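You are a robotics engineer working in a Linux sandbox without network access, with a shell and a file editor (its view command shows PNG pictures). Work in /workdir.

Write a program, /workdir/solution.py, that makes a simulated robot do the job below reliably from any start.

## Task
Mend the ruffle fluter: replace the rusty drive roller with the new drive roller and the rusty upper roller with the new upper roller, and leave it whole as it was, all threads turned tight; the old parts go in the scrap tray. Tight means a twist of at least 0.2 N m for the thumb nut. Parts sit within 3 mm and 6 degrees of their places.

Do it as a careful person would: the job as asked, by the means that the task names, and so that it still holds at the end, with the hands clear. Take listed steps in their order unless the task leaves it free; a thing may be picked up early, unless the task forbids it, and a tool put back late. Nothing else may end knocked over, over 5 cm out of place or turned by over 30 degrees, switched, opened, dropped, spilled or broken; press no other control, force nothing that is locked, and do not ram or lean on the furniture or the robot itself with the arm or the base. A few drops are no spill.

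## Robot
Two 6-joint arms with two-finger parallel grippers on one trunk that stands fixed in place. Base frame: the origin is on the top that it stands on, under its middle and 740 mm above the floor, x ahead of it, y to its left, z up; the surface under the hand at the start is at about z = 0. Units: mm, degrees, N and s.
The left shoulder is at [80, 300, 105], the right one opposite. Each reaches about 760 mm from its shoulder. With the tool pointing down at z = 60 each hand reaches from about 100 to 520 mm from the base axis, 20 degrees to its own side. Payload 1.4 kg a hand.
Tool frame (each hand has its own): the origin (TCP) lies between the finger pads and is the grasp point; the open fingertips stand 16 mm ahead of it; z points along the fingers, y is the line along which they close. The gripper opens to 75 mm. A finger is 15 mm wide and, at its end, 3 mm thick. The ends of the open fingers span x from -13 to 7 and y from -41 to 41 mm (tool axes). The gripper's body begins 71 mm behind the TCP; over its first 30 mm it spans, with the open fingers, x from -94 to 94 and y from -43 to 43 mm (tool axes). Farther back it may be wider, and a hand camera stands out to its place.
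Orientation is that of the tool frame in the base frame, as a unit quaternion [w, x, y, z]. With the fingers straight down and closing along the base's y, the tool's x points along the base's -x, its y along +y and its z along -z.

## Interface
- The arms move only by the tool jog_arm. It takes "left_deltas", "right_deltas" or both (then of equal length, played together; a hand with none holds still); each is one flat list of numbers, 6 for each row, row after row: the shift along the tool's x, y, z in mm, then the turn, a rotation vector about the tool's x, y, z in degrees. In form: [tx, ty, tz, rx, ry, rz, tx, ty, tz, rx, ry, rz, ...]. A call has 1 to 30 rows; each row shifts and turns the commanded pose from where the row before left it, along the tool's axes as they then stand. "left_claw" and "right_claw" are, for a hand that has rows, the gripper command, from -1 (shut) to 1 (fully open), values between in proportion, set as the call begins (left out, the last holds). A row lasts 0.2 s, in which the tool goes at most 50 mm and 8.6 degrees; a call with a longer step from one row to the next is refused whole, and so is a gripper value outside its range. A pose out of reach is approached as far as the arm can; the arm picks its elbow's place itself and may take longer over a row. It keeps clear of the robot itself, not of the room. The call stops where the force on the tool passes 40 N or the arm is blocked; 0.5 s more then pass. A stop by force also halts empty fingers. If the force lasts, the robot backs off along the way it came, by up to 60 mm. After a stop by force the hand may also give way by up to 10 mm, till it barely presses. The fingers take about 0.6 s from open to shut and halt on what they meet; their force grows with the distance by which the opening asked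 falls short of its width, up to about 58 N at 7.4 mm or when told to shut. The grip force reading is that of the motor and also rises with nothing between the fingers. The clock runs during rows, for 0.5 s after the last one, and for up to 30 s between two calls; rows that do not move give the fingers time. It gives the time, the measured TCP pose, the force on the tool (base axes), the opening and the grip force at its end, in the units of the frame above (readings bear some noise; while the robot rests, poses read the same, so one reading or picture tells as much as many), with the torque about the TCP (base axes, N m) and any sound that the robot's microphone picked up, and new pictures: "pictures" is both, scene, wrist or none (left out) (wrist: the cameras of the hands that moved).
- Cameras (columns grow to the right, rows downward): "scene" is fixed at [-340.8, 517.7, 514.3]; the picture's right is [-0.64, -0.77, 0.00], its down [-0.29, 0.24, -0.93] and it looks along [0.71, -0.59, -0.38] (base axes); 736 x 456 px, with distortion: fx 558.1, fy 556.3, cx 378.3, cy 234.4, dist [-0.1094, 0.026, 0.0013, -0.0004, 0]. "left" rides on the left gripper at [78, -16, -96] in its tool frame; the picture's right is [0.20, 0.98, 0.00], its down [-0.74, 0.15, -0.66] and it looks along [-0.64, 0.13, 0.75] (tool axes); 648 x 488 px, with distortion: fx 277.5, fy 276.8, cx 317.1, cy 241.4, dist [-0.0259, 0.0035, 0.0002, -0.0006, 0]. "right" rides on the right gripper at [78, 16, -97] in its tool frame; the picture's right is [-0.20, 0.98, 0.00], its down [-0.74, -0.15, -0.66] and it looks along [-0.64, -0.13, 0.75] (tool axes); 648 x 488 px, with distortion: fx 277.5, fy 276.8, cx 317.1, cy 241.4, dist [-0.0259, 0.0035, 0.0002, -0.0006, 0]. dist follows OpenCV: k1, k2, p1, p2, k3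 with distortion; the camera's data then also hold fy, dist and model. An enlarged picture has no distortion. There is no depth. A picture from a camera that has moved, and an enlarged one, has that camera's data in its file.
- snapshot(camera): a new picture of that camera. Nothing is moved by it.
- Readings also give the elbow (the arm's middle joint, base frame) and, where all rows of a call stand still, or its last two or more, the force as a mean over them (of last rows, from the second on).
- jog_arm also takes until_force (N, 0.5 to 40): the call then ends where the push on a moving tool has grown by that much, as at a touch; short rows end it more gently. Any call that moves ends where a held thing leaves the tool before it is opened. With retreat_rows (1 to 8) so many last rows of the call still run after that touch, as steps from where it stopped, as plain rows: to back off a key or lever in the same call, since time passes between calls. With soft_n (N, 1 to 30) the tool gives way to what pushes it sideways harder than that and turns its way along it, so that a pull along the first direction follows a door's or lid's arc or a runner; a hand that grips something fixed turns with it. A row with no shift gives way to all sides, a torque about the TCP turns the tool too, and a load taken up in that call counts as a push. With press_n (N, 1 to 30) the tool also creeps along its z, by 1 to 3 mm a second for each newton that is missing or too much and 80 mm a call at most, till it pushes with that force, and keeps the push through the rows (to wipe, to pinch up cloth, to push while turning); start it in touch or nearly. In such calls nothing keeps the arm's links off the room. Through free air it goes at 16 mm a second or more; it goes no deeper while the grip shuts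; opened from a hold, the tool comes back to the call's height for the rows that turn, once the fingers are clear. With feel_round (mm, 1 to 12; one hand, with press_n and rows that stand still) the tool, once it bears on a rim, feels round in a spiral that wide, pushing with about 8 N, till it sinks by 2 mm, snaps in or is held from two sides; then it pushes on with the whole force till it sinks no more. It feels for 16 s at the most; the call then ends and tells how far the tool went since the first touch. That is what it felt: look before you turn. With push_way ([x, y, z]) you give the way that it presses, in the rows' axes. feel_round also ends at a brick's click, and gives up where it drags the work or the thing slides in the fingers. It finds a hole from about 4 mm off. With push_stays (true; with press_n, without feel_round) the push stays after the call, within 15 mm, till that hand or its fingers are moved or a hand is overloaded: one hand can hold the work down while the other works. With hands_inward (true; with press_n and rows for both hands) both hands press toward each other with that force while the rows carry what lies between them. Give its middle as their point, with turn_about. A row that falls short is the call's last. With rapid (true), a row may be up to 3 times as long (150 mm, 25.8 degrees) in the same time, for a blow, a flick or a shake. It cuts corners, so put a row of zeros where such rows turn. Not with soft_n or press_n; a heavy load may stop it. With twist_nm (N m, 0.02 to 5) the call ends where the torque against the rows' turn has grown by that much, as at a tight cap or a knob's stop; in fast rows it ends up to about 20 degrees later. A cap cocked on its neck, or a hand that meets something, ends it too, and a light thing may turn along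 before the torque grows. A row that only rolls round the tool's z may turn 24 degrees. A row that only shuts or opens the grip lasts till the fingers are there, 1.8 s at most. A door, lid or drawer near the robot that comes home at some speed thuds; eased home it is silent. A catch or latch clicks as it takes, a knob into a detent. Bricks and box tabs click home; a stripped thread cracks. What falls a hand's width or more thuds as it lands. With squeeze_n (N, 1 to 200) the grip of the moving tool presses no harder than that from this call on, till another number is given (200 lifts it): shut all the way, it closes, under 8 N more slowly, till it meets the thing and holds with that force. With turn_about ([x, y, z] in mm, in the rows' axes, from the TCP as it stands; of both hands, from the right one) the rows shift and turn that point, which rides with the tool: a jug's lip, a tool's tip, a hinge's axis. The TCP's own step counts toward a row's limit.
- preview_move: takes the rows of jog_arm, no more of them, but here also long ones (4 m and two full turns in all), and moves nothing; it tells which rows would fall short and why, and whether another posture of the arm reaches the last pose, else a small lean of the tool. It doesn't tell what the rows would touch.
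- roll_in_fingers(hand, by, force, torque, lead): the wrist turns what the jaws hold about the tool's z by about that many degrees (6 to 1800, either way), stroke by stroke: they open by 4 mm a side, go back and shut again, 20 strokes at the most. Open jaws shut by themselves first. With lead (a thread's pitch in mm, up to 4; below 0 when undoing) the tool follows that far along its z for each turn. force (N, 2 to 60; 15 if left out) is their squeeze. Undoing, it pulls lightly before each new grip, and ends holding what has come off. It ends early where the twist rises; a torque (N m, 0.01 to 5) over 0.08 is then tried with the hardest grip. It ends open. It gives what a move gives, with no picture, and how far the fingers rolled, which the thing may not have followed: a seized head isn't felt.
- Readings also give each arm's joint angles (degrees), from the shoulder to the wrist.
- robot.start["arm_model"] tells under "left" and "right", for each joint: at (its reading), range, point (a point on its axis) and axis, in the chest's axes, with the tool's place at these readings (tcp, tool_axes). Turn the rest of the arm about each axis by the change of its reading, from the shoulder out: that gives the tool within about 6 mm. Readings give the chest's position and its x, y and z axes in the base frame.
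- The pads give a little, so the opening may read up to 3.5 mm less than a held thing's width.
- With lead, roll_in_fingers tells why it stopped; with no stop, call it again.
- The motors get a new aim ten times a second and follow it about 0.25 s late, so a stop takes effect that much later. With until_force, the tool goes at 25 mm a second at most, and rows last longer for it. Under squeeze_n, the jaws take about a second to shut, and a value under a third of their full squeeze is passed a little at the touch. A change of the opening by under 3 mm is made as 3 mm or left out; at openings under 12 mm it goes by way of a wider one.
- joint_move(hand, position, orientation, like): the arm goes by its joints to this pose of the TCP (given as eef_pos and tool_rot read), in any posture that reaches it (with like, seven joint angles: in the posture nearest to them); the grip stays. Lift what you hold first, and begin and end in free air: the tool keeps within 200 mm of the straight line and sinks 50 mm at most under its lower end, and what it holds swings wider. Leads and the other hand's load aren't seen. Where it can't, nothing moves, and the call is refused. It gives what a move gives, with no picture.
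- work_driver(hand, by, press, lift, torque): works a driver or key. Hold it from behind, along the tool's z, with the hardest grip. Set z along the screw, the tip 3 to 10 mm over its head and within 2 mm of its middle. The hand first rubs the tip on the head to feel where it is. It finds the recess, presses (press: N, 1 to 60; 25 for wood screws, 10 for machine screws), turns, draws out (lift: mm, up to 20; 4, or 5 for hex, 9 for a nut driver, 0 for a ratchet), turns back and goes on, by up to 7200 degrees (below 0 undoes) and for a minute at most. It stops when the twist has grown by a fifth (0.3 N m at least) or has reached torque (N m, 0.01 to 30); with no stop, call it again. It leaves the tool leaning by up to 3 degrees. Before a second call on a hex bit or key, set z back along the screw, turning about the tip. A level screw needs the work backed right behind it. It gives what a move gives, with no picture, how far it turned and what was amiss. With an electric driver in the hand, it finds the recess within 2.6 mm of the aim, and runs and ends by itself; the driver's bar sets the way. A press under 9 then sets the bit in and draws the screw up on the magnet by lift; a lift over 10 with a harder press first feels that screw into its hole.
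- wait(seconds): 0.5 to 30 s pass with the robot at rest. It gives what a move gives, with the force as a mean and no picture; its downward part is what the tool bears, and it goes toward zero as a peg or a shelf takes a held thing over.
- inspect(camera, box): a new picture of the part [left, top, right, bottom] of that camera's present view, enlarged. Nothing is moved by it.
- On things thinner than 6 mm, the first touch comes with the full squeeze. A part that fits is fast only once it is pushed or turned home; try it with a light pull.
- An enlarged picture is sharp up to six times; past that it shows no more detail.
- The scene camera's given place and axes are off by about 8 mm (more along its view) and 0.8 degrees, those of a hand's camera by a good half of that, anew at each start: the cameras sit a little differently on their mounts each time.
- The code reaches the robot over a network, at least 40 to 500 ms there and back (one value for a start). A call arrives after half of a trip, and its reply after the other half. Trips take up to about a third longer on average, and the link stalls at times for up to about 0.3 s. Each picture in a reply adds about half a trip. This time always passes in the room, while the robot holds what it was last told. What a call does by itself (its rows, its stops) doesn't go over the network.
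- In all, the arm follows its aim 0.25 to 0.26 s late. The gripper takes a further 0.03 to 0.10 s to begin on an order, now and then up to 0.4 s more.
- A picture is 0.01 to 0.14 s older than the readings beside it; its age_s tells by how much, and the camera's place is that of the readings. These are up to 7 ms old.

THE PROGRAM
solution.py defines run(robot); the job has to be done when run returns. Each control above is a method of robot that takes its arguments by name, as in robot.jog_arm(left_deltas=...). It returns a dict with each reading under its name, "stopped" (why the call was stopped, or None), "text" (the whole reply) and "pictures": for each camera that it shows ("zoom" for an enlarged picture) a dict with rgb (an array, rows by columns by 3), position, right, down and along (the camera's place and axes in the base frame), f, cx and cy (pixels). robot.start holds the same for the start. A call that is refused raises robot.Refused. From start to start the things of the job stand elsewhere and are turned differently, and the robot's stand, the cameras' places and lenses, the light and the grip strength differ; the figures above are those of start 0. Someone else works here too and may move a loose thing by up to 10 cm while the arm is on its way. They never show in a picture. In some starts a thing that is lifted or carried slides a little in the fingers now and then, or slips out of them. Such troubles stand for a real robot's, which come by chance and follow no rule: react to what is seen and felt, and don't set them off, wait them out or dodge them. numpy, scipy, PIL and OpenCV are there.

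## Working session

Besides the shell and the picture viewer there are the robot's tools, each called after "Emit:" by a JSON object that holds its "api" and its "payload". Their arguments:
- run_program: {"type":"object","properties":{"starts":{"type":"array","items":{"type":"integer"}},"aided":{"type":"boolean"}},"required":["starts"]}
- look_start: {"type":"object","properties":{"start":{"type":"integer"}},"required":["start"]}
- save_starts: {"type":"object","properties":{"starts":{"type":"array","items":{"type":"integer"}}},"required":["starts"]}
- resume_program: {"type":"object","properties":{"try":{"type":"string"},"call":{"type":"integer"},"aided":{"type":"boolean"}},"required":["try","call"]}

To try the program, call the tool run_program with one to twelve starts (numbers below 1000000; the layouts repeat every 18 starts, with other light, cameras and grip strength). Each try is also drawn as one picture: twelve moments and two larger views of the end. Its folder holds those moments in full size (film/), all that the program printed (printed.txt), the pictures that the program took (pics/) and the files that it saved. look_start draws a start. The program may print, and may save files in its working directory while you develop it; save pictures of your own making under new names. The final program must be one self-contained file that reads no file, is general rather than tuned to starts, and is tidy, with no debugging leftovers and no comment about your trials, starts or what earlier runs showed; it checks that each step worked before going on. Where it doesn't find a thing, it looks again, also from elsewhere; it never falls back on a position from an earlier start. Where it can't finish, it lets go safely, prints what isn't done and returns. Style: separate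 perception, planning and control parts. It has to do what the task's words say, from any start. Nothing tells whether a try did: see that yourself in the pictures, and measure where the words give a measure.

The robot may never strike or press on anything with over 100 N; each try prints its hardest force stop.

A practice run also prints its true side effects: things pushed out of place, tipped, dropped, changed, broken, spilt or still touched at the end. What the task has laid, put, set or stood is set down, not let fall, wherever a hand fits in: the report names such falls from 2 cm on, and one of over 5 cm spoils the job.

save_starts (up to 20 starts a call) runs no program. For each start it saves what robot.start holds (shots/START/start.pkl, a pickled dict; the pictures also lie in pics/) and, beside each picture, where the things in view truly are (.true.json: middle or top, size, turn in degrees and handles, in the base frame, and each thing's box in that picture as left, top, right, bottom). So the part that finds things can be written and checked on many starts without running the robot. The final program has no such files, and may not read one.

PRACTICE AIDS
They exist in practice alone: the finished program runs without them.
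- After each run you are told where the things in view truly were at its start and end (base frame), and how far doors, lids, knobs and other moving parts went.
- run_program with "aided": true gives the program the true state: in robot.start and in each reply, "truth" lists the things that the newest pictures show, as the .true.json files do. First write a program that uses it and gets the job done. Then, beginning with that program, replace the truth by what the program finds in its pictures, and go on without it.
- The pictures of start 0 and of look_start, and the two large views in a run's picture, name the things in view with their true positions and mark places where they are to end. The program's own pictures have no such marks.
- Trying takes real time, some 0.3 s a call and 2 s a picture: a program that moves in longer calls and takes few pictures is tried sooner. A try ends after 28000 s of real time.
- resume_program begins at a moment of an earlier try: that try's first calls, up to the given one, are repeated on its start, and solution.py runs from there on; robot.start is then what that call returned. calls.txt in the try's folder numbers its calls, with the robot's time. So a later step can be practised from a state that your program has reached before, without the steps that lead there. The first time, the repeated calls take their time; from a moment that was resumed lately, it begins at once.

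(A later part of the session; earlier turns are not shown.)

```bash
cd /workdir; wc -l src/*.py; cat src/h_arm.py
```

```text
  114 src/a_geom.py
  165 src/b_models.py
  328 src/c_vision.py
  234 src/d_scene.py
  100 src/e_kin.py
  214 src/f_eye.py
  224 src/g_plan.py
  217 src/h_arm.py
  432 src/i_job.py
   13 src/z_run.py
 2041 total


# ================================================================ control: one arm

FRICTION_LAG = np.array([0.33, 0.66, 0.48, 0.58, 0.42, 0.44])
FULL_OPENING, EMPTY_OPENING = 75.0, 8.0
CRUISE_HEIGHT = 180


def rows_between(start, end, rapid):
    """The fewest rows for jog_arm that lead from one pose to another."""
    twist = twist_of(inverse(start) @ end)
    count = int(max(np.linalg.norm(twist[:3]) / 49, np.linalg.norm(twist[3:]) / (25 if rapid else 8.5))) + 1
    poses = [from_twist(twist * step / count) for step in range(count + 1)]
    return [twist_of(inverse(a) @ b) for a, b in zip(poses, poses[1:])]


def line_between(start, end, stride):
    twist = twist_of(inverse(start) @ end)
    count = int(max(np.linalg.norm(twist[:3]) / stride, np.linalg.norm(twist[3:]) / 6)) + 1
    return [start @ from_twist(twist * step / count) for step in range(1, count + 1)]


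class Arm:
    def __init__(self, robot, hand, scene):
        self.robot, self.hand = robot, hand
        self.side = 1 if hand == "left" else -1
        self.chain = Chain(robot.start, hand)
        self.belief = Belief(self.chain, np.eye(4))
        self.eye = Eye(robot, self, scene)
        self.angles = self.chain.rest.copy()
        self.note(robot.start)
        self.command, self.pent_up = self.angles.copy(), np.zeros(6)
        self.balks = []

    # ---- readings

    def note(self, reply):
        self.opening = reply[self.hand + "_opening"]
        self.read(reading_pose(reply, self.hand))
        return reply

    def read(self, tool):
        angles = self.chain.solve(tool, self.angles)
        self.belief.moved(angles - self.angles)
        self.angles = angles

    @property
    def tool(self):
        return self.belief.tool(self.angles)

    def holds(self, part):
        return any(abs(self.opening - width) < 4 for width in part.widths)

    def steady_torque(self):
        """The torque on the tool in the bench's axes, as a mean at rest."""
        return self.belief.robot_frame[:3, :3] @ self.note(self.robot.wait(seconds=0.5))[self.hand + "_ft_torque"]

    # ---- reach

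    @property
    def foot(self):
        return apply(self.belief.robot_frame, self.chain.points[0])

    def bearing(self, point):
        """The azimuth of a point as seen from the arm's foot."""
        return np.degrees(np.arctan2(point[1] - self.foot[1], point[0] - self.foot[0]))

    def angles_for(self, target):
        return self.belief.angles(target, self.chain.rest)

    def reaches(self, target, margin):
        angles, (low, high) = self.angles_for(target), self.belief.limits
        miss = np.abs(twist_of(inverse(self.belief.tool(angles)) @ target)).max()
        return min(*(angles - low), *(high - angles)) >= margin and miss < 0.1

    def leaned(self, target, pivot=None):
        """The target, leaning about a bench point no more than the joints' limits demand."""
        if self.reaches(target, 3):
            return target
        point = np.zeros(3) if pivot is None else apply(inverse(target), pivot)

        def misses(angles):
            offset = inverse(target) @ self.belief.tool(angles)
            return np.r_[apply(offset, point) - point, 0.1 * turn_of(offset)]

        low, high = self.belief.limits
        best = least_squares(misses, self.chain.rest, bounds=(low + 4, high - 3.5), ftol=1e-4)
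        if np.linalg.norm(best.fun) > 6:
            raise Trouble("a place is out of reach")
        return self.belief.tool(best.x)

    def holding(self, part, where):
        """The tool pose that puts a held part at a pose."""
        return self.leaned(where @ inverse(part.grip), where[:3, 3])

    def has_balked_near(self, target):
        """Whether the arm has failed to get to a like pose before."""
        return any(np.linalg.norm(balk[:3, 3] - target[:3, 3]) < 60 and angle_of(inverse(balk) @ target) < 25
                   for balk in self.balks)

    # ---- motion

    def jog(self, rows, **options):
        options[self.hand + "_deltas"] = [float(value) for row in rows for value in row]
        return self.note(self.robot.jog_arm(**options))

    def _within_limits(self, path):
        low, high = self.belief.limits
        return np.clip(path, low + 0.6, high - 0.6)

    def follow(self, path, **options):
        """Commands the joints through a path. Returns why it was stopped, if it was."""
        path = self._within_limits(path)
        tools = [self.chain.forward(angles)[0] for angles in [self.command, *path]]
        rows = [row for a, b in zip(tools, tools[1:]) for row in rows_between(a, b, options.get("rapid"))]
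        for first in range(0, len(rows), 30):
            reply = self.jog(rows[first:first + 30], **options)
            if reply["stopped"] or "out of reach" in reply["text"]:
                self.command, self.pent_up = self.angles.copy(), np.zeros(6)
                return reply["stopped"] or "out of reach"
        self.command = path[-1]
        return None

    def _drag(self, path, touching=False, **options):
        """Takes the joints through a path, with the command running ahead of them by their friction.

        In free air, whatever else then lies between command and joints is put down to load or drift.
        """
        path, commands, lead = self._within_limits(path), [], self.command - self.angles
        for before, after in zip([self.angles, *path], path):
            lead = np.clip(lead + 3 * (after - before), -FRICTION_LAG, FRICTION_LAG)
            commands.append(after + lead)
        had_hold = self.opening > EMPTY_OPENING
        stopped = self.follow(commands, **options)
        if not stopped and not touching and np.abs(path[-1] - self.angles).max() > 3:
            stopped = self.follow([self.command + np.clip(path[-1] - self.angles, -4, 4)])
        if stopped and had_hold and self.opening < EMPTY_OPENING:
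            raise Trouble(f"a part slipped from the {self.hand} hand")
        if not touching and np.abs(path[-1] - self.angles).max() > (1.5 if stopped else 3):
            self.balks.append(self.belief.tool(path[-1]))
            raise Trouble(f"the {self.hand} arm was held up")
        if not stopped and not touching:
            self._rebase(lead + np.clip(0.6 * (self.command - self.angles - lead), -0.3, 0.3))
        return stopped

    def _rebase(self, lead):
        """Takes the command to be so far ahead of the joints. Should the rest be a touch after all, it is pent up."""
        self.pent_up += self.command - self.angles - lead
        self.command = self.angles + lead

    def _joint_path(self, poses, start):
        path = [start]
        for target in poses:
            path.append(self.belief.angles(target, path[-1]))
            if np.abs(path[-1] - path[-2]).max() > 35:
                raise Trouble(f"a move leads out of the {self.hand} arm's reach")
        return path[1:]

    def sweep(self, poses, **options):
        """Takes the tool through bench poses, one for each row."""
        return self._drag(self._joint_path(poses, self.angles), **options)

    def move(self, target, stride=12.0, **options):
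        """Takes the tool along a line to a bench pose, so many mm in a row."""
        return self.sweep(line_between(self.tool, target, stride), **options)

    def travel(self, target):
        """Takes the tool to a bench pose: up, across above everything on the bench, and down."""
        here = self.tool
        if np.linalg.norm(target[:2, 3] - here[:2, 3]) < 15 and angle_of(inverse(here) @ target) < 20:
            self.move(target, 20)
        else:
            up, over = (self.leaned(raised(end, max(0, CRUISE_HEIGHT - end[2, 3]))) for end in (here, target))
            path = self._joint_path(line_between(here, up, 25), self.angles)
            change = self.angles_for(over) - path[-1]
            count = int(np.abs(change / (4, 5, 6, 7, 7, 7.5)).max()) + 1
            path += [path[-1] + change * step / count for step in range(1, count + 1)]
            self._drag(path + self._joint_path(line_between(over, target, 22), path[-1]))
        self.pent_up = np.zeros(6)

    def rise(self, height, stride=15, **options):
        self.move(self.leaned(raised(self.tool, height)), stride, **options)

    def nudge(self, motion):
        """Moves the command by a small motion in the bench frame, whatever holds the tool back."""
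        return self.follow([self.belief.angles(motion @ self.belief.tool(self.command), self.command)])

    def relax(self):
        """Stops pressing on whatever the tool touches."""
        return self.follow([self.angles])

    def back_off(self):
        """Gives up all the pressure that may have been pent up since the last travel."""
        self._rebase(self.command - self.angles + self.pent_up)
        self.relax()

    def miss(self, target):
        """How far the tool is from a target; height counts for less, and a degree for about a millimetre."""
        shift = (target[:3, 3] - self.tool[:3, 3]) * (1, 1, 0.5)
        return max(np.linalg.norm(shift), angle_of(inverse(self.tool) @ target) / 0.8)

    def settle(self, target, within, tries=4):
        """Works the tool through the joints' friction onto a target in free air."""
        for _ in range(tries):
            if self.miss(target) < within:
                return
            change = self.angles_for(target) - self.angles
            if np.abs(change).max() > 1.2:
                self.move(target)
            else:
                self.follow([self.command + 0.9 * change])
                self._rebase(np.clip(self.command - self.angles, -1.8 * FRICTION_LAG, 1.8 * FRICTION_LAG))

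    def grip(self, opening):
        claw = float(np.clip(2 * opening / FULL_OPENING - 1, -1, 1))
        self.jog([np.zeros(6)], **{self.hand + "_claw": claw})
```

```bash
cd /workdir; sed -n 1,420p src/i_job.py
```

```text
# ================================================================ control: the job

# Readings in N m: the 0.2 asked for plus the wrist's friction, which has to do where the fingers slip, and with a margin.
LEAST_TWIST, FIRM_TWIST = 0.33, 0.42
ATTEMPTS = 12


class Job:
    def __init__(self, robot):
        self.robot, self.scene = robot, Scene()
        self.arms = [Arm(robot, hand, self.scene) for hand in ("left", "right")]
        self.planner = Planner(self.scene, self.arms)
        self.busy = None

    def steps(self):
        """What is to be done, in order. Each step starts from how things stand, so it can be tried again."""
        scene = self.scene
        return [("find the fluter", self.find_fluter),
                ("find the new rollers and the tray", self.survey),
                *[(f"take off the {part.name}", partial(self.take_off, part)) for part in (*scene.nuts, scene.yoke)],
                *[(f"scrap the {part.name}", partial(self.scrap, part))
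                  for part in (scene.rusty_upper, scene.rusty_drive)],
                *[(f"fit the {part.name}", partial(self.fit, part))
                  for part in (scene.new_drive, scene.new_upper, scene.yoke)],
                *[(f"screw on the {nut.name}", partial(self.screw_on, nut)) for nut in scene.nuts],
                ("check the work", self.check)]

    def insist(self, step):
        """Tries a step till it works, freeing the hand after each failure and taking stock after several."""
        for attempt in range(ATTEMPTS):
            try:
                if attempt:
                    self.free_hand()
                if attempt % 4 == 3:
                    self.take_stock()
                return step()
            except (Trouble, self.robot.Refused):
                if attempt == ATTEMPTS - 1:
                    raise

    def free_hand(self):
        """Leaves the working hand empty, open and clear; what it still holds is set down."""
        arm = self.busy
        if arm is None:
            return
        arm.back_off()
        for part in [thing for thing in self.scene.things if thing.holder]:
            if arm.holds(part):
                self.put_aside(arm, part)
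            elif not part.is_at(part.last_rest, 10, 90):
                part.redo = True
            part.lose()
        if arm.opening < EMPTY_OPENING:
            arm.rise(20)
        arm.grip(max(arm.opening, 38))
        arm.rise(np.clip(CRUISE_HEIGHT - arm.tool[2, 3], 0, 60))

    # ---- sharing the bench

    def withdraw(self, arm):
        arm.travel(arm.leaned(arm.belief.robot_frame @ hand_down((270, 400 * arm.side, CRUISE_HEIGHT))))

    def use(self, arm):
        """One arm works at a time; the other waits at its side."""
        if self.busy not in (None, arm):
            self.withdraw(self.busy)
        self.busy = arm

    def leave(self):
        self.free_hand()
        self.use(None)

    # ---- finding things

    def find_fluter(self):
        for arm in self.arms:
            arm.belief = Belief(arm.chain, np.eye(4))
            calibrated = arm.eye.calibrate()
            self.withdraw(arm)
            if not calibrated and not arm.eye.calibrate():
                raise Trouble(f"the {arm.hand} camera does not show its fingers")
        for arm in self.arms:
            self.use(arm)
            for x, y, toward in ((290, 20, -45), (250, 100, -20), (250, -60, -70), (330, 60, -70)):
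                arm.travel(arm.leaned(hand_down((x, y * arm.side, 200), 0, 15, toward * arm.side)))
                if arm.eye.find_fluter():
                    break
            else:
                raise Trouble("the fluter is not to be seen")
            for yaw in (-10, -80):
                arm.travel(arm.leaned(hand_down((0, 30 * arm.side, 185), yaw * arm.side)))
                arm.eye.anchor()

    def survey(self):
        scene = self.scene
        for stand, side in ((scene.tray, -1), (scene.cradle, 1)):
            self.search(stand, flat(0, 280 * side))
        for roller in (scene.new_drive, scene.new_upper):
            self.search(roller, scene.cradle.pose)

    def look_for(self, thing, arm, tool, doubt):
        """Looks for a lost thing from a tool pose. Returns the bench point of a glimpse of it, if there was any."""
        self.use(arm)
        if all(other.holder is not arm for other in self.scene.things):
            arm.grip(FULL_OPENING)
        arm.travel(tool)
        return arm.eye.sight(thing, doubt)

    def search(self, thing, clue):
        """Looks for a thing from one place after another, and follows a glimpse up with a better look.

        At first only a very good fit is trusted.
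        """
        thing.clue = clue
        for count, lookout in enumerate(self.planner.lookouts(apply(clue, thing.middle))):
            doubt = max(0.07, 0.2 - 0.04 * count)
            glimpse = self.look_for(thing, *lookout, doubt)
            if thing.clue is not None and glimpse is not None:
                for better in islice(self.planner.lookouts(glimpse), 1):
                    self.look_for(thing, *better, doubt)
            if thing.clue is None:
                return
        thing.depth = LEAFLET_DEPTH + 100
        raise Trouble(f"the {thing.name} is not to be seen")

    def locate(self, thing):
        """Finds a thing again if it has been lost, and first whatever it lay in."""
        if thing.clue is not None:
            stand = self.scene.stand_of(thing)
            if stand:
                self.search(stand, stand.pose)
            self.search(thing, thing.clue)

    def take_stock(self):
        """Looks again at every loose thing, in case one has been moved into the way."""
        for thing in self.scene.known():
            if thing not in self.scene.fluter():
                with suppress(Trouble):
                    self.search(thing, thing.pose)

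    def expect(self, arm, thing, *looseness):
        """Makes sure by a look that a thing is where it is believed to be, unless a search has just shown that."""
        if not arm.eye.spot(thing, *looseness) and not thing.stayed:
            thing.lose()
            raise Trouble(f"the {thing.name} is not where it was")

    # ---- handling

    def check_held(self, arm, part):
        if not arm.holds(part):
            raise Trouble(f"the {part.name} is not in the hand")

    def reach_for(self, part, goals):
        """Brings the open fingers round a part. Returns the plan for taking it toward one of the goals."""
        plan = self.planner.transfer(part, goals)
        arm, mounted = plan.arm, part in self.scene.fluter()
        self.use(arm)
        arm.grip(plan.opening)
        arm.travel(arm.leaned(raised(part.pose @ plan.grasp, max(45, 20 + clear_height(part, part.pose)))))
        for looseness in ((5, 3), (2, 1)):
            if mounted:
                arm.eye.anchor()
            self.expect(arm, part, *(part.leeway_at_home if mounted else looseness))
            arm.settle(part.pose @ plan.grasp, 1.5, 1 if looseness[0] > 2 else 4)
        part.stayed = False
        if arm.miss(part.pose @ plan.grasp) > 3.5:
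            arm.balks.append(part.pose @ plan.grasp)
            raise Trouble(f"the {arm.hand} hand does not get to the {part.name}")
        return plan

    def lift(self, arm, part):
        arm.rise(max(clear_height(part, part.pose) + 3, 15), 8)
        self.check_held(arm, part)

    def pick(self, part, goals):
        """Ends holding a part with a grip that suits one of the goals. Returns the plan for getting there."""
        part.redo = False
        for _ in range(5):
            self.locate(part)
            plan = self.reach_for(part, goals)
            arm = plan.arm
            if isinstance(part, Nut) and part in self.scene.fluter():
                self.unscrew(arm, part, plan.grasp)
            else:
                arm.grip(0)
                part.holder, part.grip = arm, inverse(plan.grasp)
                self.check_held(arm, part)
            self.lift(arm, part)
            if plan.final:
                return plan
            self.set_down(arm, part, plan.goal)
            part.lose()
        raise Trouble(f"the {part.name} cannot be gripped as it has to be")

    def hover(self, arm, part, where):
        """Carries a held part to a pose in free air. Tells whether it was seen how it lies in the hand there."""
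        self.use(arm)
        arm.travel(arm.holding(part, where))
        self.check_held(arm, part)
        return arm.eye.gauge(part)

    def lower(self, arm, part, goal):
        """Lowers a held part toward a pose till something stops it. Returns how far above the pose it is then."""
        top = part.pose[2, 3] - goal[2, 3]
        while top > -15:
            arm.move(arm.holding(part, raised(goal, top - 10)), 3.5, touching=True)
            top, before = part.pose[2, 3] - goal[2, 3], top
            if top > before - 5.5:
                break
        self.check_held(arm, part)
        return top

    def feel_for(self, arm, part, goal):
        """Slides a part that has come down on a rim to its place, and then round that. Tells whether it sank in."""
        level = part.pose[2, 3]
        arm.nudge(pose((0, 0, -3)))
        for aim in [np.zeros(2)] + [1.5 * turn((0, 0, angle))[:2, 0] for angle in range(0, 360, 60)]:
            for _ in range(4):
                miss = goal[:2, 3] + aim - part.pose[:2, 3]
                if np.linalg.norm(miss) < 0.5:
                    break
                arm.nudge(flat(*unit(miss) * np.clip(1.5 * np.linalg.norm(miss), 1.4, 2.5)))
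                if part.pose[2, 3] < level - 1.2:
                    return True
        return False

    def let_go(self, arm, part, where):
        arm.relax()
        part.put(where)
        part.stayed = part.askew = False
        arm.grip(opening_for(part) - 2)
        arm.rise(max(45, 20 + clear_height(part, where)))

    def set_down(self, arm, part, goal):
        """Lowers a held part till its support stops it, and lets go. If it is not seen to stay there, it is lost."""
        self.hover(arm, part, raised(goal, 25))
        arm.move(arm.holding(part, raised(goal, 8)), 6)
        if self.lower(arm, part, goal) > 10:
            arm.balks.append(goal @ inverse(part.grip))
            raise Trouble(f"the {part.name} does not get down")
        self.let_go(arm, part, goal)
        if not arm.eye.spot(part, 5, 3, doubt=0.15):
            part.lose()

    def put_aside(self, arm, part):
        """Gets a held part out of the hand, feeling for the bench from well above."""
        goal = self.planner.refuge(arm, part)
        self.lift(arm, part)
        self.hover(arm, part, raised(goal, 40))
        self.lower(arm, part, goal)
        self.let_go(arm, part, part.pose)

    def lower_in(self, arm, part, goal):
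        """Lowers a held part toward its place in the fluter. Returns how far above it the part has stopped.

        A nut stops on its thread or, little higher, on top of its stud; which it is shows in how it lines up.
        """
        top = self.lower(arm, part, goal)
        if isinstance(part, Nut) and -4 < top < 10 and arm.eye.anchor() and arm.eye.gauge(part):
            where = arm.eye.slid_to(part.pose, goal[2, 3])
            if np.linalg.norm(where[:3, 3] - goal[:3, 3]) > 1.9 or part.pose[2, 3] > goal[2, 3] + 2.8:
                where = arm.eye.slid_to(part.pose, STUD_TOP)
            part.grip = inverse(arm.tool) @ where
        return part.pose[2, 3] - goal[2, 3]

    def seat(self, arm, part, goal):
        """Brings a held part over its place in the fluter and eases it in.

        Where a roller comes down on a post, the torque tells with which end, and the next try is aimed away from that.
        """
        above = raised(goal, clear_height(part, goal))
        self.hover(arm, part, raised(above, 22))
        aside = np.eye(4)
        for _ in range(5):
            arm.move(arm.holding(part, aside @ raised(above, 4)))
            arm.eye.anchor()
            self.check_held(arm, part)
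            if not arm.eye.gauge(part) or self.planner.reachable_with(arm, part, [goal]) is None:
                raise Trouble(f"the {part.name} lies badly in the hand")
            arm.settle(arm.holding(part, aside @ above), 0.8, 6)
            top = self.lower_in(arm, part, aside @ goal)
            if isinstance(part, Roller) and top > part.entry - 8:
                aside = flat(0, -0.8 * np.sign(arm.steady_torque()[0] - 0.05)) @ aside
            else:
                for _ in range(3):
                    if top < part.play / 2 or not self.feel_for(arm, part, goal):
                        break
                    top = self.lower_in(arm, part, goal)
            if top < part.play and part.is_at(goal, 7, 8):
                return
            arm.relax()
        raise Trouble(f"the {part.name} does not go into its place")

    # ---- thumb nuts

    def swing(self, arm, nut, tool, start, end, rise, pace=15, **options):
        """Swings the tool about the nut's stud from one angle to another, so many degrees in a row."""
        angles = np.linspace(start, end, int(abs(end - start) / pace) + 2)[1:]
        return arm.sweep([turned_about(nut.home[:2, 3], tool, angle, rise) for angle in angles], rapid=True, **options)

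    def regrip(self, arm, nut, tool, start, end, look):
        """Lets go of a nut on its stud and swings back for another stroke; tool is the grasp at its seat."""
        arm.grip(60)
        self.swing(arm, nut, tool, start, end, nut.pose[2, 3] - PLATE_TOP)
        if look:
            arm.eye.anchor()
            arm.eye.spot(nut, 0.2, 0.1, 1.0)
        arm.settle(turned_about(nut.home[:2, 3], tool, end, nut.pose[2, 3] - PLATE_TOP), 1.5 if look else 3, 2)
        arm.grip(0)
        self.check_held(arm, nut)

    def pulls_off(self, arm):
        """Tries a gripped nut with a pull, and tells whether it came along."""
        before = arm.tool
        arm.rise(15, 8, touching=True)
        if arm.tool[2, 3] - before[2, 3] > 6:
            return True
        arm.relax()
        return False

    def unscrew(self, arm, nut, grasp):
        """Turns the nut between the open fingers till a pull lifts it off its stud. Ends holding it."""
        tool = pose(nut.home[:3, 3], nut.pose[:3, :3]) @ grasp
        low, high = stroke_limits(arm, nut.home[:2, 3], tool)
        arm.grip(0)
        start = 0
        for stroke in range(40):
            height = min(THREAD_LENGTH, nut.pose[2, 3] - PLATE_TOP + PITCH * (high - start) / 360)
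            self.swing(arm, nut, tool, start, high, height + 2, touching=True)
            self.check_held(arm, nut)
            nut.put(pose(nut.home[:3, 3] + (0, 0, height), nut.pose[:3, :3]))
            if height > THREAD_LENGTH - 1.2 * PITCH and self.pulls_off(arm):
                nut.holder, nut.grip = arm, inverse(grasp)
                return self.check_held(arm, nut)
            start = low
            self.regrip(arm, nut, tool, high, low, stroke % 4 == 0)
        raise Trouble(f"the {nut.name} does not come off")

    def tighten(self, arm, nut):
        """Turns a gripped nut on by small steps. Tells whether the twist shows that it is tight."""
        twists = []
        for _ in range(16):
            arm.nudge(turned_about(nut.home[:2, 3], np.eye(4), -2))
            twists.append(arm.steady_torque()[2])
            if twists[-1] >= FIRM_TWIST:
                return True
        return np.median(twists[-5:]) >= LEAST_TWIST

    def screw_down(self, arm, nut, grasp):
        """Runs a gripped nut down its stud till the twist rises, then tightens it with a fresh grip."""
        seated = nut.home @ flat(0, 0, 0, yaw_of(nut.pose))
        held, tool = seated @ inverse(nut.pose) @ arm.tool, seated @ grasp
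        nut.put(raised(seated, np.clip(nut.pose[2, 3] - PLATE_TOP, 0, THREAD_LENGTH)))
        low, high = stroke_limits(arm, nut.home[:2, 3], tool)
        start = 0
        for stroke in range(40):
            height = nut.pose[2, 3] - PLATE_TOP
            press = 4 if height > THREAD_LENGTH - PITCH else 1
            stopped = self.swing(arm, nut, tool if stroke else held, start, low, height - press,
                                 8 if height < PITCH else 15, touching=True, twist_nm=0.2)
            end = (yaw_of(arm.tool) - yaw_of(tool) + 180) % 360 - 180
            nut.put(raised(nut.pose, -min(height, PITCH * (start - end) / 360)))
            start = high / 2 if stopped else high
            self.regrip(arm, nut, tool, end, start, stopped or stroke % 4 == 2)
            if stopped and self.tighten(arm, nut):
                return self.let_go(arm, nut, nut.pose)
        raise Trouble(f"the {nut.name} does not get tight")

    # ---- steps

    def take_off(self, part):
        self.locate(part)
        if self.scene.frame.covers(part.centre):
            plan = self.pick(part, [self.planner.parking_place(part)])
            self.set_down(plan.arm, part, plan.goal)
            self.locate(part)
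        if self.scene.frame.covers(part.centre):
            raise Trouble(f"the {part.name} is still on the fluter")

    def in_tray(self, roller):
        self.locate(self.scene.tray)
        self.locate(roller)
        return all(self.scene.tray.covers(corner) and corner[2] < 60 for corner in roller.corners(-10))

    def scrap(self, roller):
        tray = self.scene.tray
        if not self.in_tray(roller) or roller.redo:
            plan = self.pick(roller, self.planner.tray_places(roller))
            self.hover(plan.arm, roller, raised(plan.goal, 120))
            if not plan.arm.eye.spot(tray, 5, 2, doubt=0.2):
                self.search(tray, tray.pose)
            goal = self.planner.reachable_with(plan.arm, roller, self.planner.tray_places(roller))
            self.set_down(plan.arm, roller, plan.goal if goal is None else goal)
        if not self.in_tray(roller):
            raise Trouble(f"the {roller.name} is not in the tray")

    def check_seat(self, arm, part):
        arm.eye.anchor()
        if not arm.eye.spot(part, 1, 0.5, 1.0, 0.7):
            self.search(part, part.pose)
        if not part.is_at(part.home, 2.5, 2.5):
            part.askew = part.redo = True
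            raise Trouble(f"the {part.name} does not sit in its place")

    def fit(self, part):
        self.locate(part)
        if part.redo or not part.is_at(part.home, 2.5, 2.5):
            plan = self.pick(part, [part.home])
            self.seat(plan.arm, part, plan.goal)
            self.let_go(plan.arm, part, plan.goal)
            self.check_seat(plan.arm, part)

    def screw_on(self, nut):
        self.locate(nut)
        if nut in self.scene.fluter() and not nut.redo:
            plan = self.reach_for(nut, [nut.home])
            plan.arm.grip(0)
        else:
```

```bash
cd /workdir; sed -n 420,440p src/i_job.py; cat src/z_run.py; cat src/f_eye.py; cat src/e_kin.py
```

```text
        else:
            plan = self.pick(nut, [nut.home])
            self.seat(plan.arm, nut, raised(plan.goal, THREAD_LENGTH))
        self.screw_down(plan.arm, nut, plan.grasp)
        self.check_seat(plan.arm, nut)

    def check(self):
        """A last look at the tray, in case its load has been moved."""
        for roller in (self.scene.rusty_upper, self.scene.rusty_drive):
            roller.lose()
            self.scrap(roller)
        self.leave()


def run(robot):
    job = Job(robot)
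    steps = job.steps()
    for index, (_, step) in enumerate(steps):
        try:
            job.insist(step)
        except (Trouble, robot.Refused) as trouble:
            print(f"Stopped: {trouble}. Not done: " + "; ".join(name for name, _ in steps[index:]) + ".")
            with suppress(Trouble, robot.Refused):
                job.insist(job.leave)
            return
    print("The fluter is mended and the rusty rollers are in the scrap tray.")

# ================================================================ perception: the camera on a wrist

FIXED = spread(*[0.05] * 6)
SURE_FIND = 0.78
Sighting = namedtuple("Sighting", "match where lever expected")
Find = namedtuple("Find", "sighting view where in_view coloured quality")


def looseness(thing, where, shift, yaw, rise=0.3, tilt=0.2):
    """Covariance, in the frame of a thing at a bench pose, of its sliding and turning on its support."""
    lever = adjoint(pose(thing.middle, where[:3, :3].T))
    return lever @ spread(shift, shift, rise, tilt, tilt, yaw) @ lever.T


class Eye:
    """Takes pictures from where its arm stands, and corrects the scene and the arm's belief by them."""

    def __init__(self, robot, arm, scene):
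        self.robot, self.arm, self.scene = robot, arm, scene
        picture = robot.start["pictures"][arm.hand]
        self.wide = View(picture)
        self.tint = tint_of(self.wide)
        self.given_mount = inverse(camera_pose(picture)) @ reading_pose(robot.start, arm.hand)
        self.mount = self.given_mount

    @property
    def camera(self):
        return self.arm.tool @ inverse(self.mount)

    def look(self, points=None):
        """A picture, enlarged to the given bench points where there are any."""
        hand = self.arm.hand
        if points is None:
            picture = self.robot.snapshot(camera=hand)["pictures"][hand]
        else:
            picture = self.robot.inspect(camera=hand, box=self._box_round(points))["pictures"]["zoom"]
        self.arm.read(camera_pose(picture) @ self.given_mount)
        view = View(picture, self.tint)
        view.hide_gripper(self.mount, self.arm.opening)
        return view

    def _box_round(self, points):
        whole = self.wide.size
        pixels = np.clip(self.wide.project(apply(inverse(self.camera), points)), 0, whole)
        size = whole * np.clip((np.ptp(pixels, axis=0) / whole).max() * 1.1, 1 / 6, 1)
        corner = np.clip((pixels.min(0) + pixels.max(0) - size) / 2, 0, whole - size)
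        return [int(value) for value in (*corner, *(corner + size))]

    def calibrate(self):
        """Finds how the camera sits on its mount from the outline of the fingers. Tells whether it could."""
        opening = self.arm.opening
        tips = [on_finger(FINGER_OUTLINE, side, opening + 30) for side in (-1, 1)]
        view = self.look(apply(self.arm.tool, np.vstack(tips + [[(20, 0, 30)]])))
        view.free[:] = 1
        lever = adjoint(inverse(self.given_mount))
        found = match(view, lambda tool: finger_edges(view, tool, opening), self.given_mount,
                      lever @ spread(3.5, 3.5, 5, 0.3, 0.3, 0.3) @ lever.T)
        if found.score > 0.7:
            self.mount = found.pose
        return found.score > 0.7

    def fit(self, view, solids, where, covariance, others):
        """Fits solids near a bench pose, allowing for the covariance of that and for the doubt about the arm."""
        belief, to_camera = self.arm.belief, inverse(self.camera)
        lever = -adjoint(inverse(where) @ self.arm.tool) @ belief.sensitivity(self.arm.angles)
        expected = lever @ belief.covariance @ lever.T + covariance
        found = match(view, edges_of(view, solids, placed(others, to_camera)), to_camera @ where, expected)
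        return Sighting(found, where, lever, expected)

    def accept(self, sighting):
        """Corrects the belief by a fit, and returns the bench pose of what was fitted."""
        innovation = twist_of(inverse(sighting.where) @ self.camera @ sighting.match.pose)
        self.arm.belief.learn(sighting.lever, sighting.expected, innovation, sighting.match.covariance)
        return self.camera @ sighting.match.pose

    def anchor(self, view=None):
        """Corrects the belief by the sight of the bolted-down fluter. Tells whether that was seen."""
        parts = self.scene.fluter()
        sighting = self.fit(view or self.look(), self.scene.solids(parts), np.eye(4), FIXED,
                            self.scene.solids_besides(parts))
        if sighting.match.score >= GOOD_FIT:
            self.accept(sighting)
        return sighting.match.score >= GOOD_FIT

    def find_fluter(self):
        """Ties a belief that knows only the robot's frame to the bench. Tells whether it could."""
        arm, yoke, view = self.arm, self.scene.yoke, self.look()
        camera = self.camera
        for pixels in patches(view, camera, yoke.material, 2 * yoke.area)[:4]:
            arm.belief = Belief(arm.chain, footprint(on_level(view, camera, pixels, yoke.centre[2] + 4)))
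            if self.anchor(view):
                return True
        arm.belief = Belief(arm.chain, np.eye(4))
        return False

    def weigh(self, view, thing, where, *leeway):
        """Fits a thing near a pose, and rates the fit by its edges, its colours and how much of it is in view."""
        others = self.scene.solids_besides([thing])
        sighting = self.fit(view, thing.solids, where, looseness(thing, where, *leeway), others)
        found = sighting.match
        in_view, coloured = coverage(view, placed(thing.solids, found.pose), placed(others, inverse(self.camera)))
        return Find(sighting, view, self.camera @ found.pose, in_view, coloured,
                    found.score * coloured * (0.3 + 0.7 * in_view))

    def spot(self, thing, shift, yaw, rise=0.3, tilt=0.2, doubt=0.0):
        """Looks at a thing where it is believed to rest. Tells whether it is there; doubt asks for a better fit."""
        if thing.askew:
            rise, tilt = max(rise, 3), max(tilt, 4)
        find = self.weigh(self.look(thing.corners(4 + shift)), thing, thing.pose, shift, yaw, rise, tilt)
        if find.sighting.match.score < thing.good_fit + doubt or find.coloured < 0.5:
            return False
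        self.scene.update(thing, self.accept(find.sighting))
        return True

    def gauge(self, thing):
        """Measures how a held thing lies between the fingers, where it may have slid. Tells whether it could."""
        view = self.look(thing.corners(10))
        lever = adjoint(inverse(thing.grip) @ pose((0, 0, 8)))
        others = placed(self.scene.solids_besides([thing]), inverse(self.camera))
        best = None
        for slide, swivel, cant in ((2.5, 3, 0.6), (6, 10, 200 / thing.size)):
            found = match(view, edges_of(view, thing.solids, others), self.mount @ thing.grip,
                          lever @ spread(slide, 0.6, slide, cant, swivel, cant) @ lever.T)
            if best is None or found.score > best.score + 0.03:
                best = found
            if best.score > 0.78:
                break
        if best.score >= GOOD_FIT:
            thing.grip = inverse(self.mount) @ best.pose
        return best.score >= GOOD_FIT

    def slid_to(self, where, height):
        """A pose that looks nearly the same from here: moved along the line of sight to a height."""
        sight = where[:3, 3] - self.camera[:3, 3]
        return pose(sight * (height - where[2, 3]) / sight[2]) @ where

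    def guesses(self, view, thing, pixels):
        """Poses of a thing that would give a patch: on the bench top, or on top of something else."""
        supports = [] if isinstance(thing, Stand) else self.scene.supports()
        found = []
        for support, height in [(None, 0)] + supports:
            height += support.pose[2, 3] if support else 0
            place = footprint(on_level(view, self.camera, pixels, height + apply(thing.resting(), thing.middle)[2]))
            if support:
                likely = support.covers(place[:3, 3], 10)
            else:
                likely = not any(other.covers(place[:3, 3], -20) for other, _ in supports)
            if likely and 0 < (inverse(self.arm.belief.robot_frame) @ place)[0, 3] < thing.depth:
                found += [raised(place, height) @ way for way in thing.ways_to_lie()]
        return found

    def sight(self, thing, doubt):
        """Looks for a lost thing all over the view: at its haunts, and at patches of its colour.

        A clear sight ends its being lost. Returns the bench point of the best glimpse, if there was any.
        """
        view = self.look()
        self.anchor(view)
        groups = [group for group in self.scene.haunts(thing)
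                  if view.shows(apply(inverse(self.camera), thing.corners(0, group[0]))).any()]
        outlines = patches(view, self.camera, thing.material, thing.area, self.scene.solids_besides([thing]))
        groups += islice(filter(None, (self.guesses(view, thing, pixels) for pixels in outlines)), 3)
        best, level = self._best_find(thing, groups)
        if best is None:
            return None
        if best.sighting.match.score > thing.good_fit + doubt and min(best.in_view, best.coloured) > 0.57:
            where = self.accept(best.sighting)
            thing.stayed = thing.pose is not None and thing.is_at(where, 5, 8)
            thing.askew = not level
            self.scene.update(thing, where)
        return apply(best.where, thing.middle)

    def _best_find(self, thing, groups):
        """The best fit to groups of guesses, if any is plausible, and whether it has the thing lying level."""
        finds, best = [], None
        for guesses in groups:
            view = self.look(thing.corners(20, guesses[0]))
            finds += [self.weigh(view, thing, guess, 0.05 * thing.size + 3, 8) for guess in guesses]
            finds = sorted((find for find in finds if find.coloured > 0.3), key=lambda find: -find.quality)
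            best = next((find for find in finds if self._can_rest(thing, find.where)), None)
            if best and best.quality > SURE_FIND:
                return best, True
        if finds and not isinstance(thing, Stand):
            finds = sorted(finds[:3] + self._seesawed(thing, finds[0]), key=lambda find: -find.quality)
            for find in sorted((self._propped(thing, find) for find in finds[:3]), key=lambda find: -find.quality):
                if self._can_rest(thing, find.where) and find.quality > (best.quality + 0.08 if best else 0):
                    return find, False
        return best, True

    def _seesawed(self, thing, find):
        """Fits that look like a find, but have one end of a long thing lying on something higher."""
        finds = []
        for tilt in thing.seesaw_tilts:
            where = find.where @ pose(thing.middle, turn((tilt, 0, 0))) @ pose(-thing.middle)
            where = self.slid_to(where, where[2, 3] + thing.bottom(find.where) - thing.bottom(where))
            finds.append(self.weigh(find.view, thing, where, 6, 4, 1.5, 2.5))
        return finds

    def _propped(self, thing, find):
        """A find, bettered by letting the thing rise and tilt."""
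        for _ in range(4):
            freer = self.weigh(find.view, thing, find.where, 4, 8, 6, 600 / thing.size)
            sinks = self._can_rest(thing, find.where) and not self._can_rest(thing, freer.where)
            if sinks or freer.quality < find.quality + 0.01:
                break
            find = freer
        return find

    def _can_rest(self, thing, where):
        """Whether a thing so placed neither floats nor is sunk in the bench top or in what it could not push aside."""
        lesser = [other for other in self.scene.things if other is thing or other.size < thing.size / 3]
        others = [] if isinstance(thing, Stand) else self.scene.solids_besides(lesser)
        return -25 < overlap(placed(thing.solids, where), others) < 5.5

# ================================================================ perception: where the hands are

JOINTS = [0, 1, 3, 4, 5, 6]
# The elbow is neither stretched nor folded all the way, and the shoulder does not swing the arm into the mast.
ELBOW_RANGE, INWARD_SWING = (25, 155), 88


def reading_pose(reply, hand):
    w, x, y, z = reply[hand + "_tool_rot"]
    return pose(reply[hand + "_eef_pos"], Rotation.from_quat([x, y, z, w]).as_matrix())


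class Chain:
    """An arm as its readings describe it, in the robot's base frame."""

    def __init__(self, start, hand):
        model, chest = start["arm_model"][hand], np.array(start["chest position"])
        self.rest = np.array(model["at"])[JOINTS]
        self.low, self.high = np.array(model["range"], float)[JOINTS].T
        self.low[2], self.high[2] = ELBOW_RANGE
        self.low[0], self.high[0] = (-INWARD_SWING, 120) if hand == "left" else (-120, INWARD_SWING)
        self.points = np.array(model["point"])[JOINTS] + chest
        self.axes = unit(np.array(model["axis"])[JOINTS])
        self.tool = pose(model["tcp"] + chest, Rotation.from_matrix(np.array(model["tool_axes"]).T).as_matrix())

    def forward(self, angles):
        """The tool's pose, and its twist (in its own axes) for a degree of each joint."""
        link, twists = np.eye(4), []
        for point, axis, angle in zip(self.points, self.axes, angles - self.rest):
            twists.append(adjoint(link @ pose(point)) @ np.r_[0, 0, 0, axis])
            link = link @ pose(point) @ pose(rotation=turn(axis * angle)) @ pose(-point)
        tool = link @ self.tool
        return tool, adjoint(inverse(tool)) @ np.array(twists).T

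    def solve(self, target, angles):
        """The joint angles for a tool pose, starting from the given ones; limits are not applied."""
        for _ in range(40):
            tool, jacobian = self.forward(angles)
            step = np.linalg.lstsq(jacobian, twist_of(inverse(tool) @ target), rcond=None)[0]
            angles = angles + step / max(1, np.abs(step).max() / 20)
            if np.abs(step).max() < 0.003:
                break
        return (angles + 180) % 360 - 180


class Belief:
    """Where a tool truly is on the bench, given its readings: a Kalman filter fed by pictures.

    The state holds an offset and a play for each joint, a shift of the arm's foot with its turn about z,
    and a shift of the tool.
    """

    def __init__(self, chain, bench):
        self.chain, self.base = chain, inverse(bench)
        self.state = np.zeros(19)
        self.covariance = spread(*[1.8] * 6, *[0.15] * 6, 20, 20, 8, 5, 2, 2, 2)
        self.slack = np.zeros(6)

    def _parts(self, state):
        offsets = state[:6] + state[6:12] * self.slack
        return flat(*state[12:16]) @ self.base, offsets, pose(state[16:])

    @property
    def robot_frame(self):
        return self._parts(self.state)[0]

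    @property
    def limits(self):
        """The joints' limits as readings: an offset brings one of a joint's stops nearer."""
        offsets = self.state[:6]
        return self.chain.low + np.maximum(-offsets - 1, 0), self.chain.high - np.maximum(offsets - 1, 0)

    def tool(self, angles, state=None):
        foot, offsets, tip = self._parts(self.state if state is None else state)
        return foot @ self.chain.forward(angles + offsets)[0] @ tip

    def angles(self, target, near):
        foot, offsets, tip = self._parts(self.state)
        return self.chain.solve(inverse(foot) @ target @ inverse(tip), near + offsets) - offsets

    def sensitivity(self, angles):
        back = inverse(self.tool(angles))
        return np.array([twist_of(back @ self.tool(angles, self.state + 0.01 * step)) / 0.01
                         for step in np.eye(len(self.state))]).T

    def moved(self, change):
        self.slack = np.clip(self.slack + change / 0.3, -1, 1)
        travel = np.abs(change)
        self.loosen(np.sqrt(0.07 ** 2 * np.minimum(travel, 1) + 0.025 ** 2 * travel))

    def loosen(self, degrees):
        self.covariance[:6, :6] += spread(*degrees * np.ones(6))

    def learn(self, lever, expected, innovation, remaining):
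        """Takes in a fit that moved a pose by innovation and cut its covariance from expected to remaining."""
        gain = self.covariance @ lever.T @ np.linalg.inv(expected)
        self.state = self.state + gain @ innovation
        self.covariance = self.covariance - gain @ (expected - remaining) @ gain.T
```

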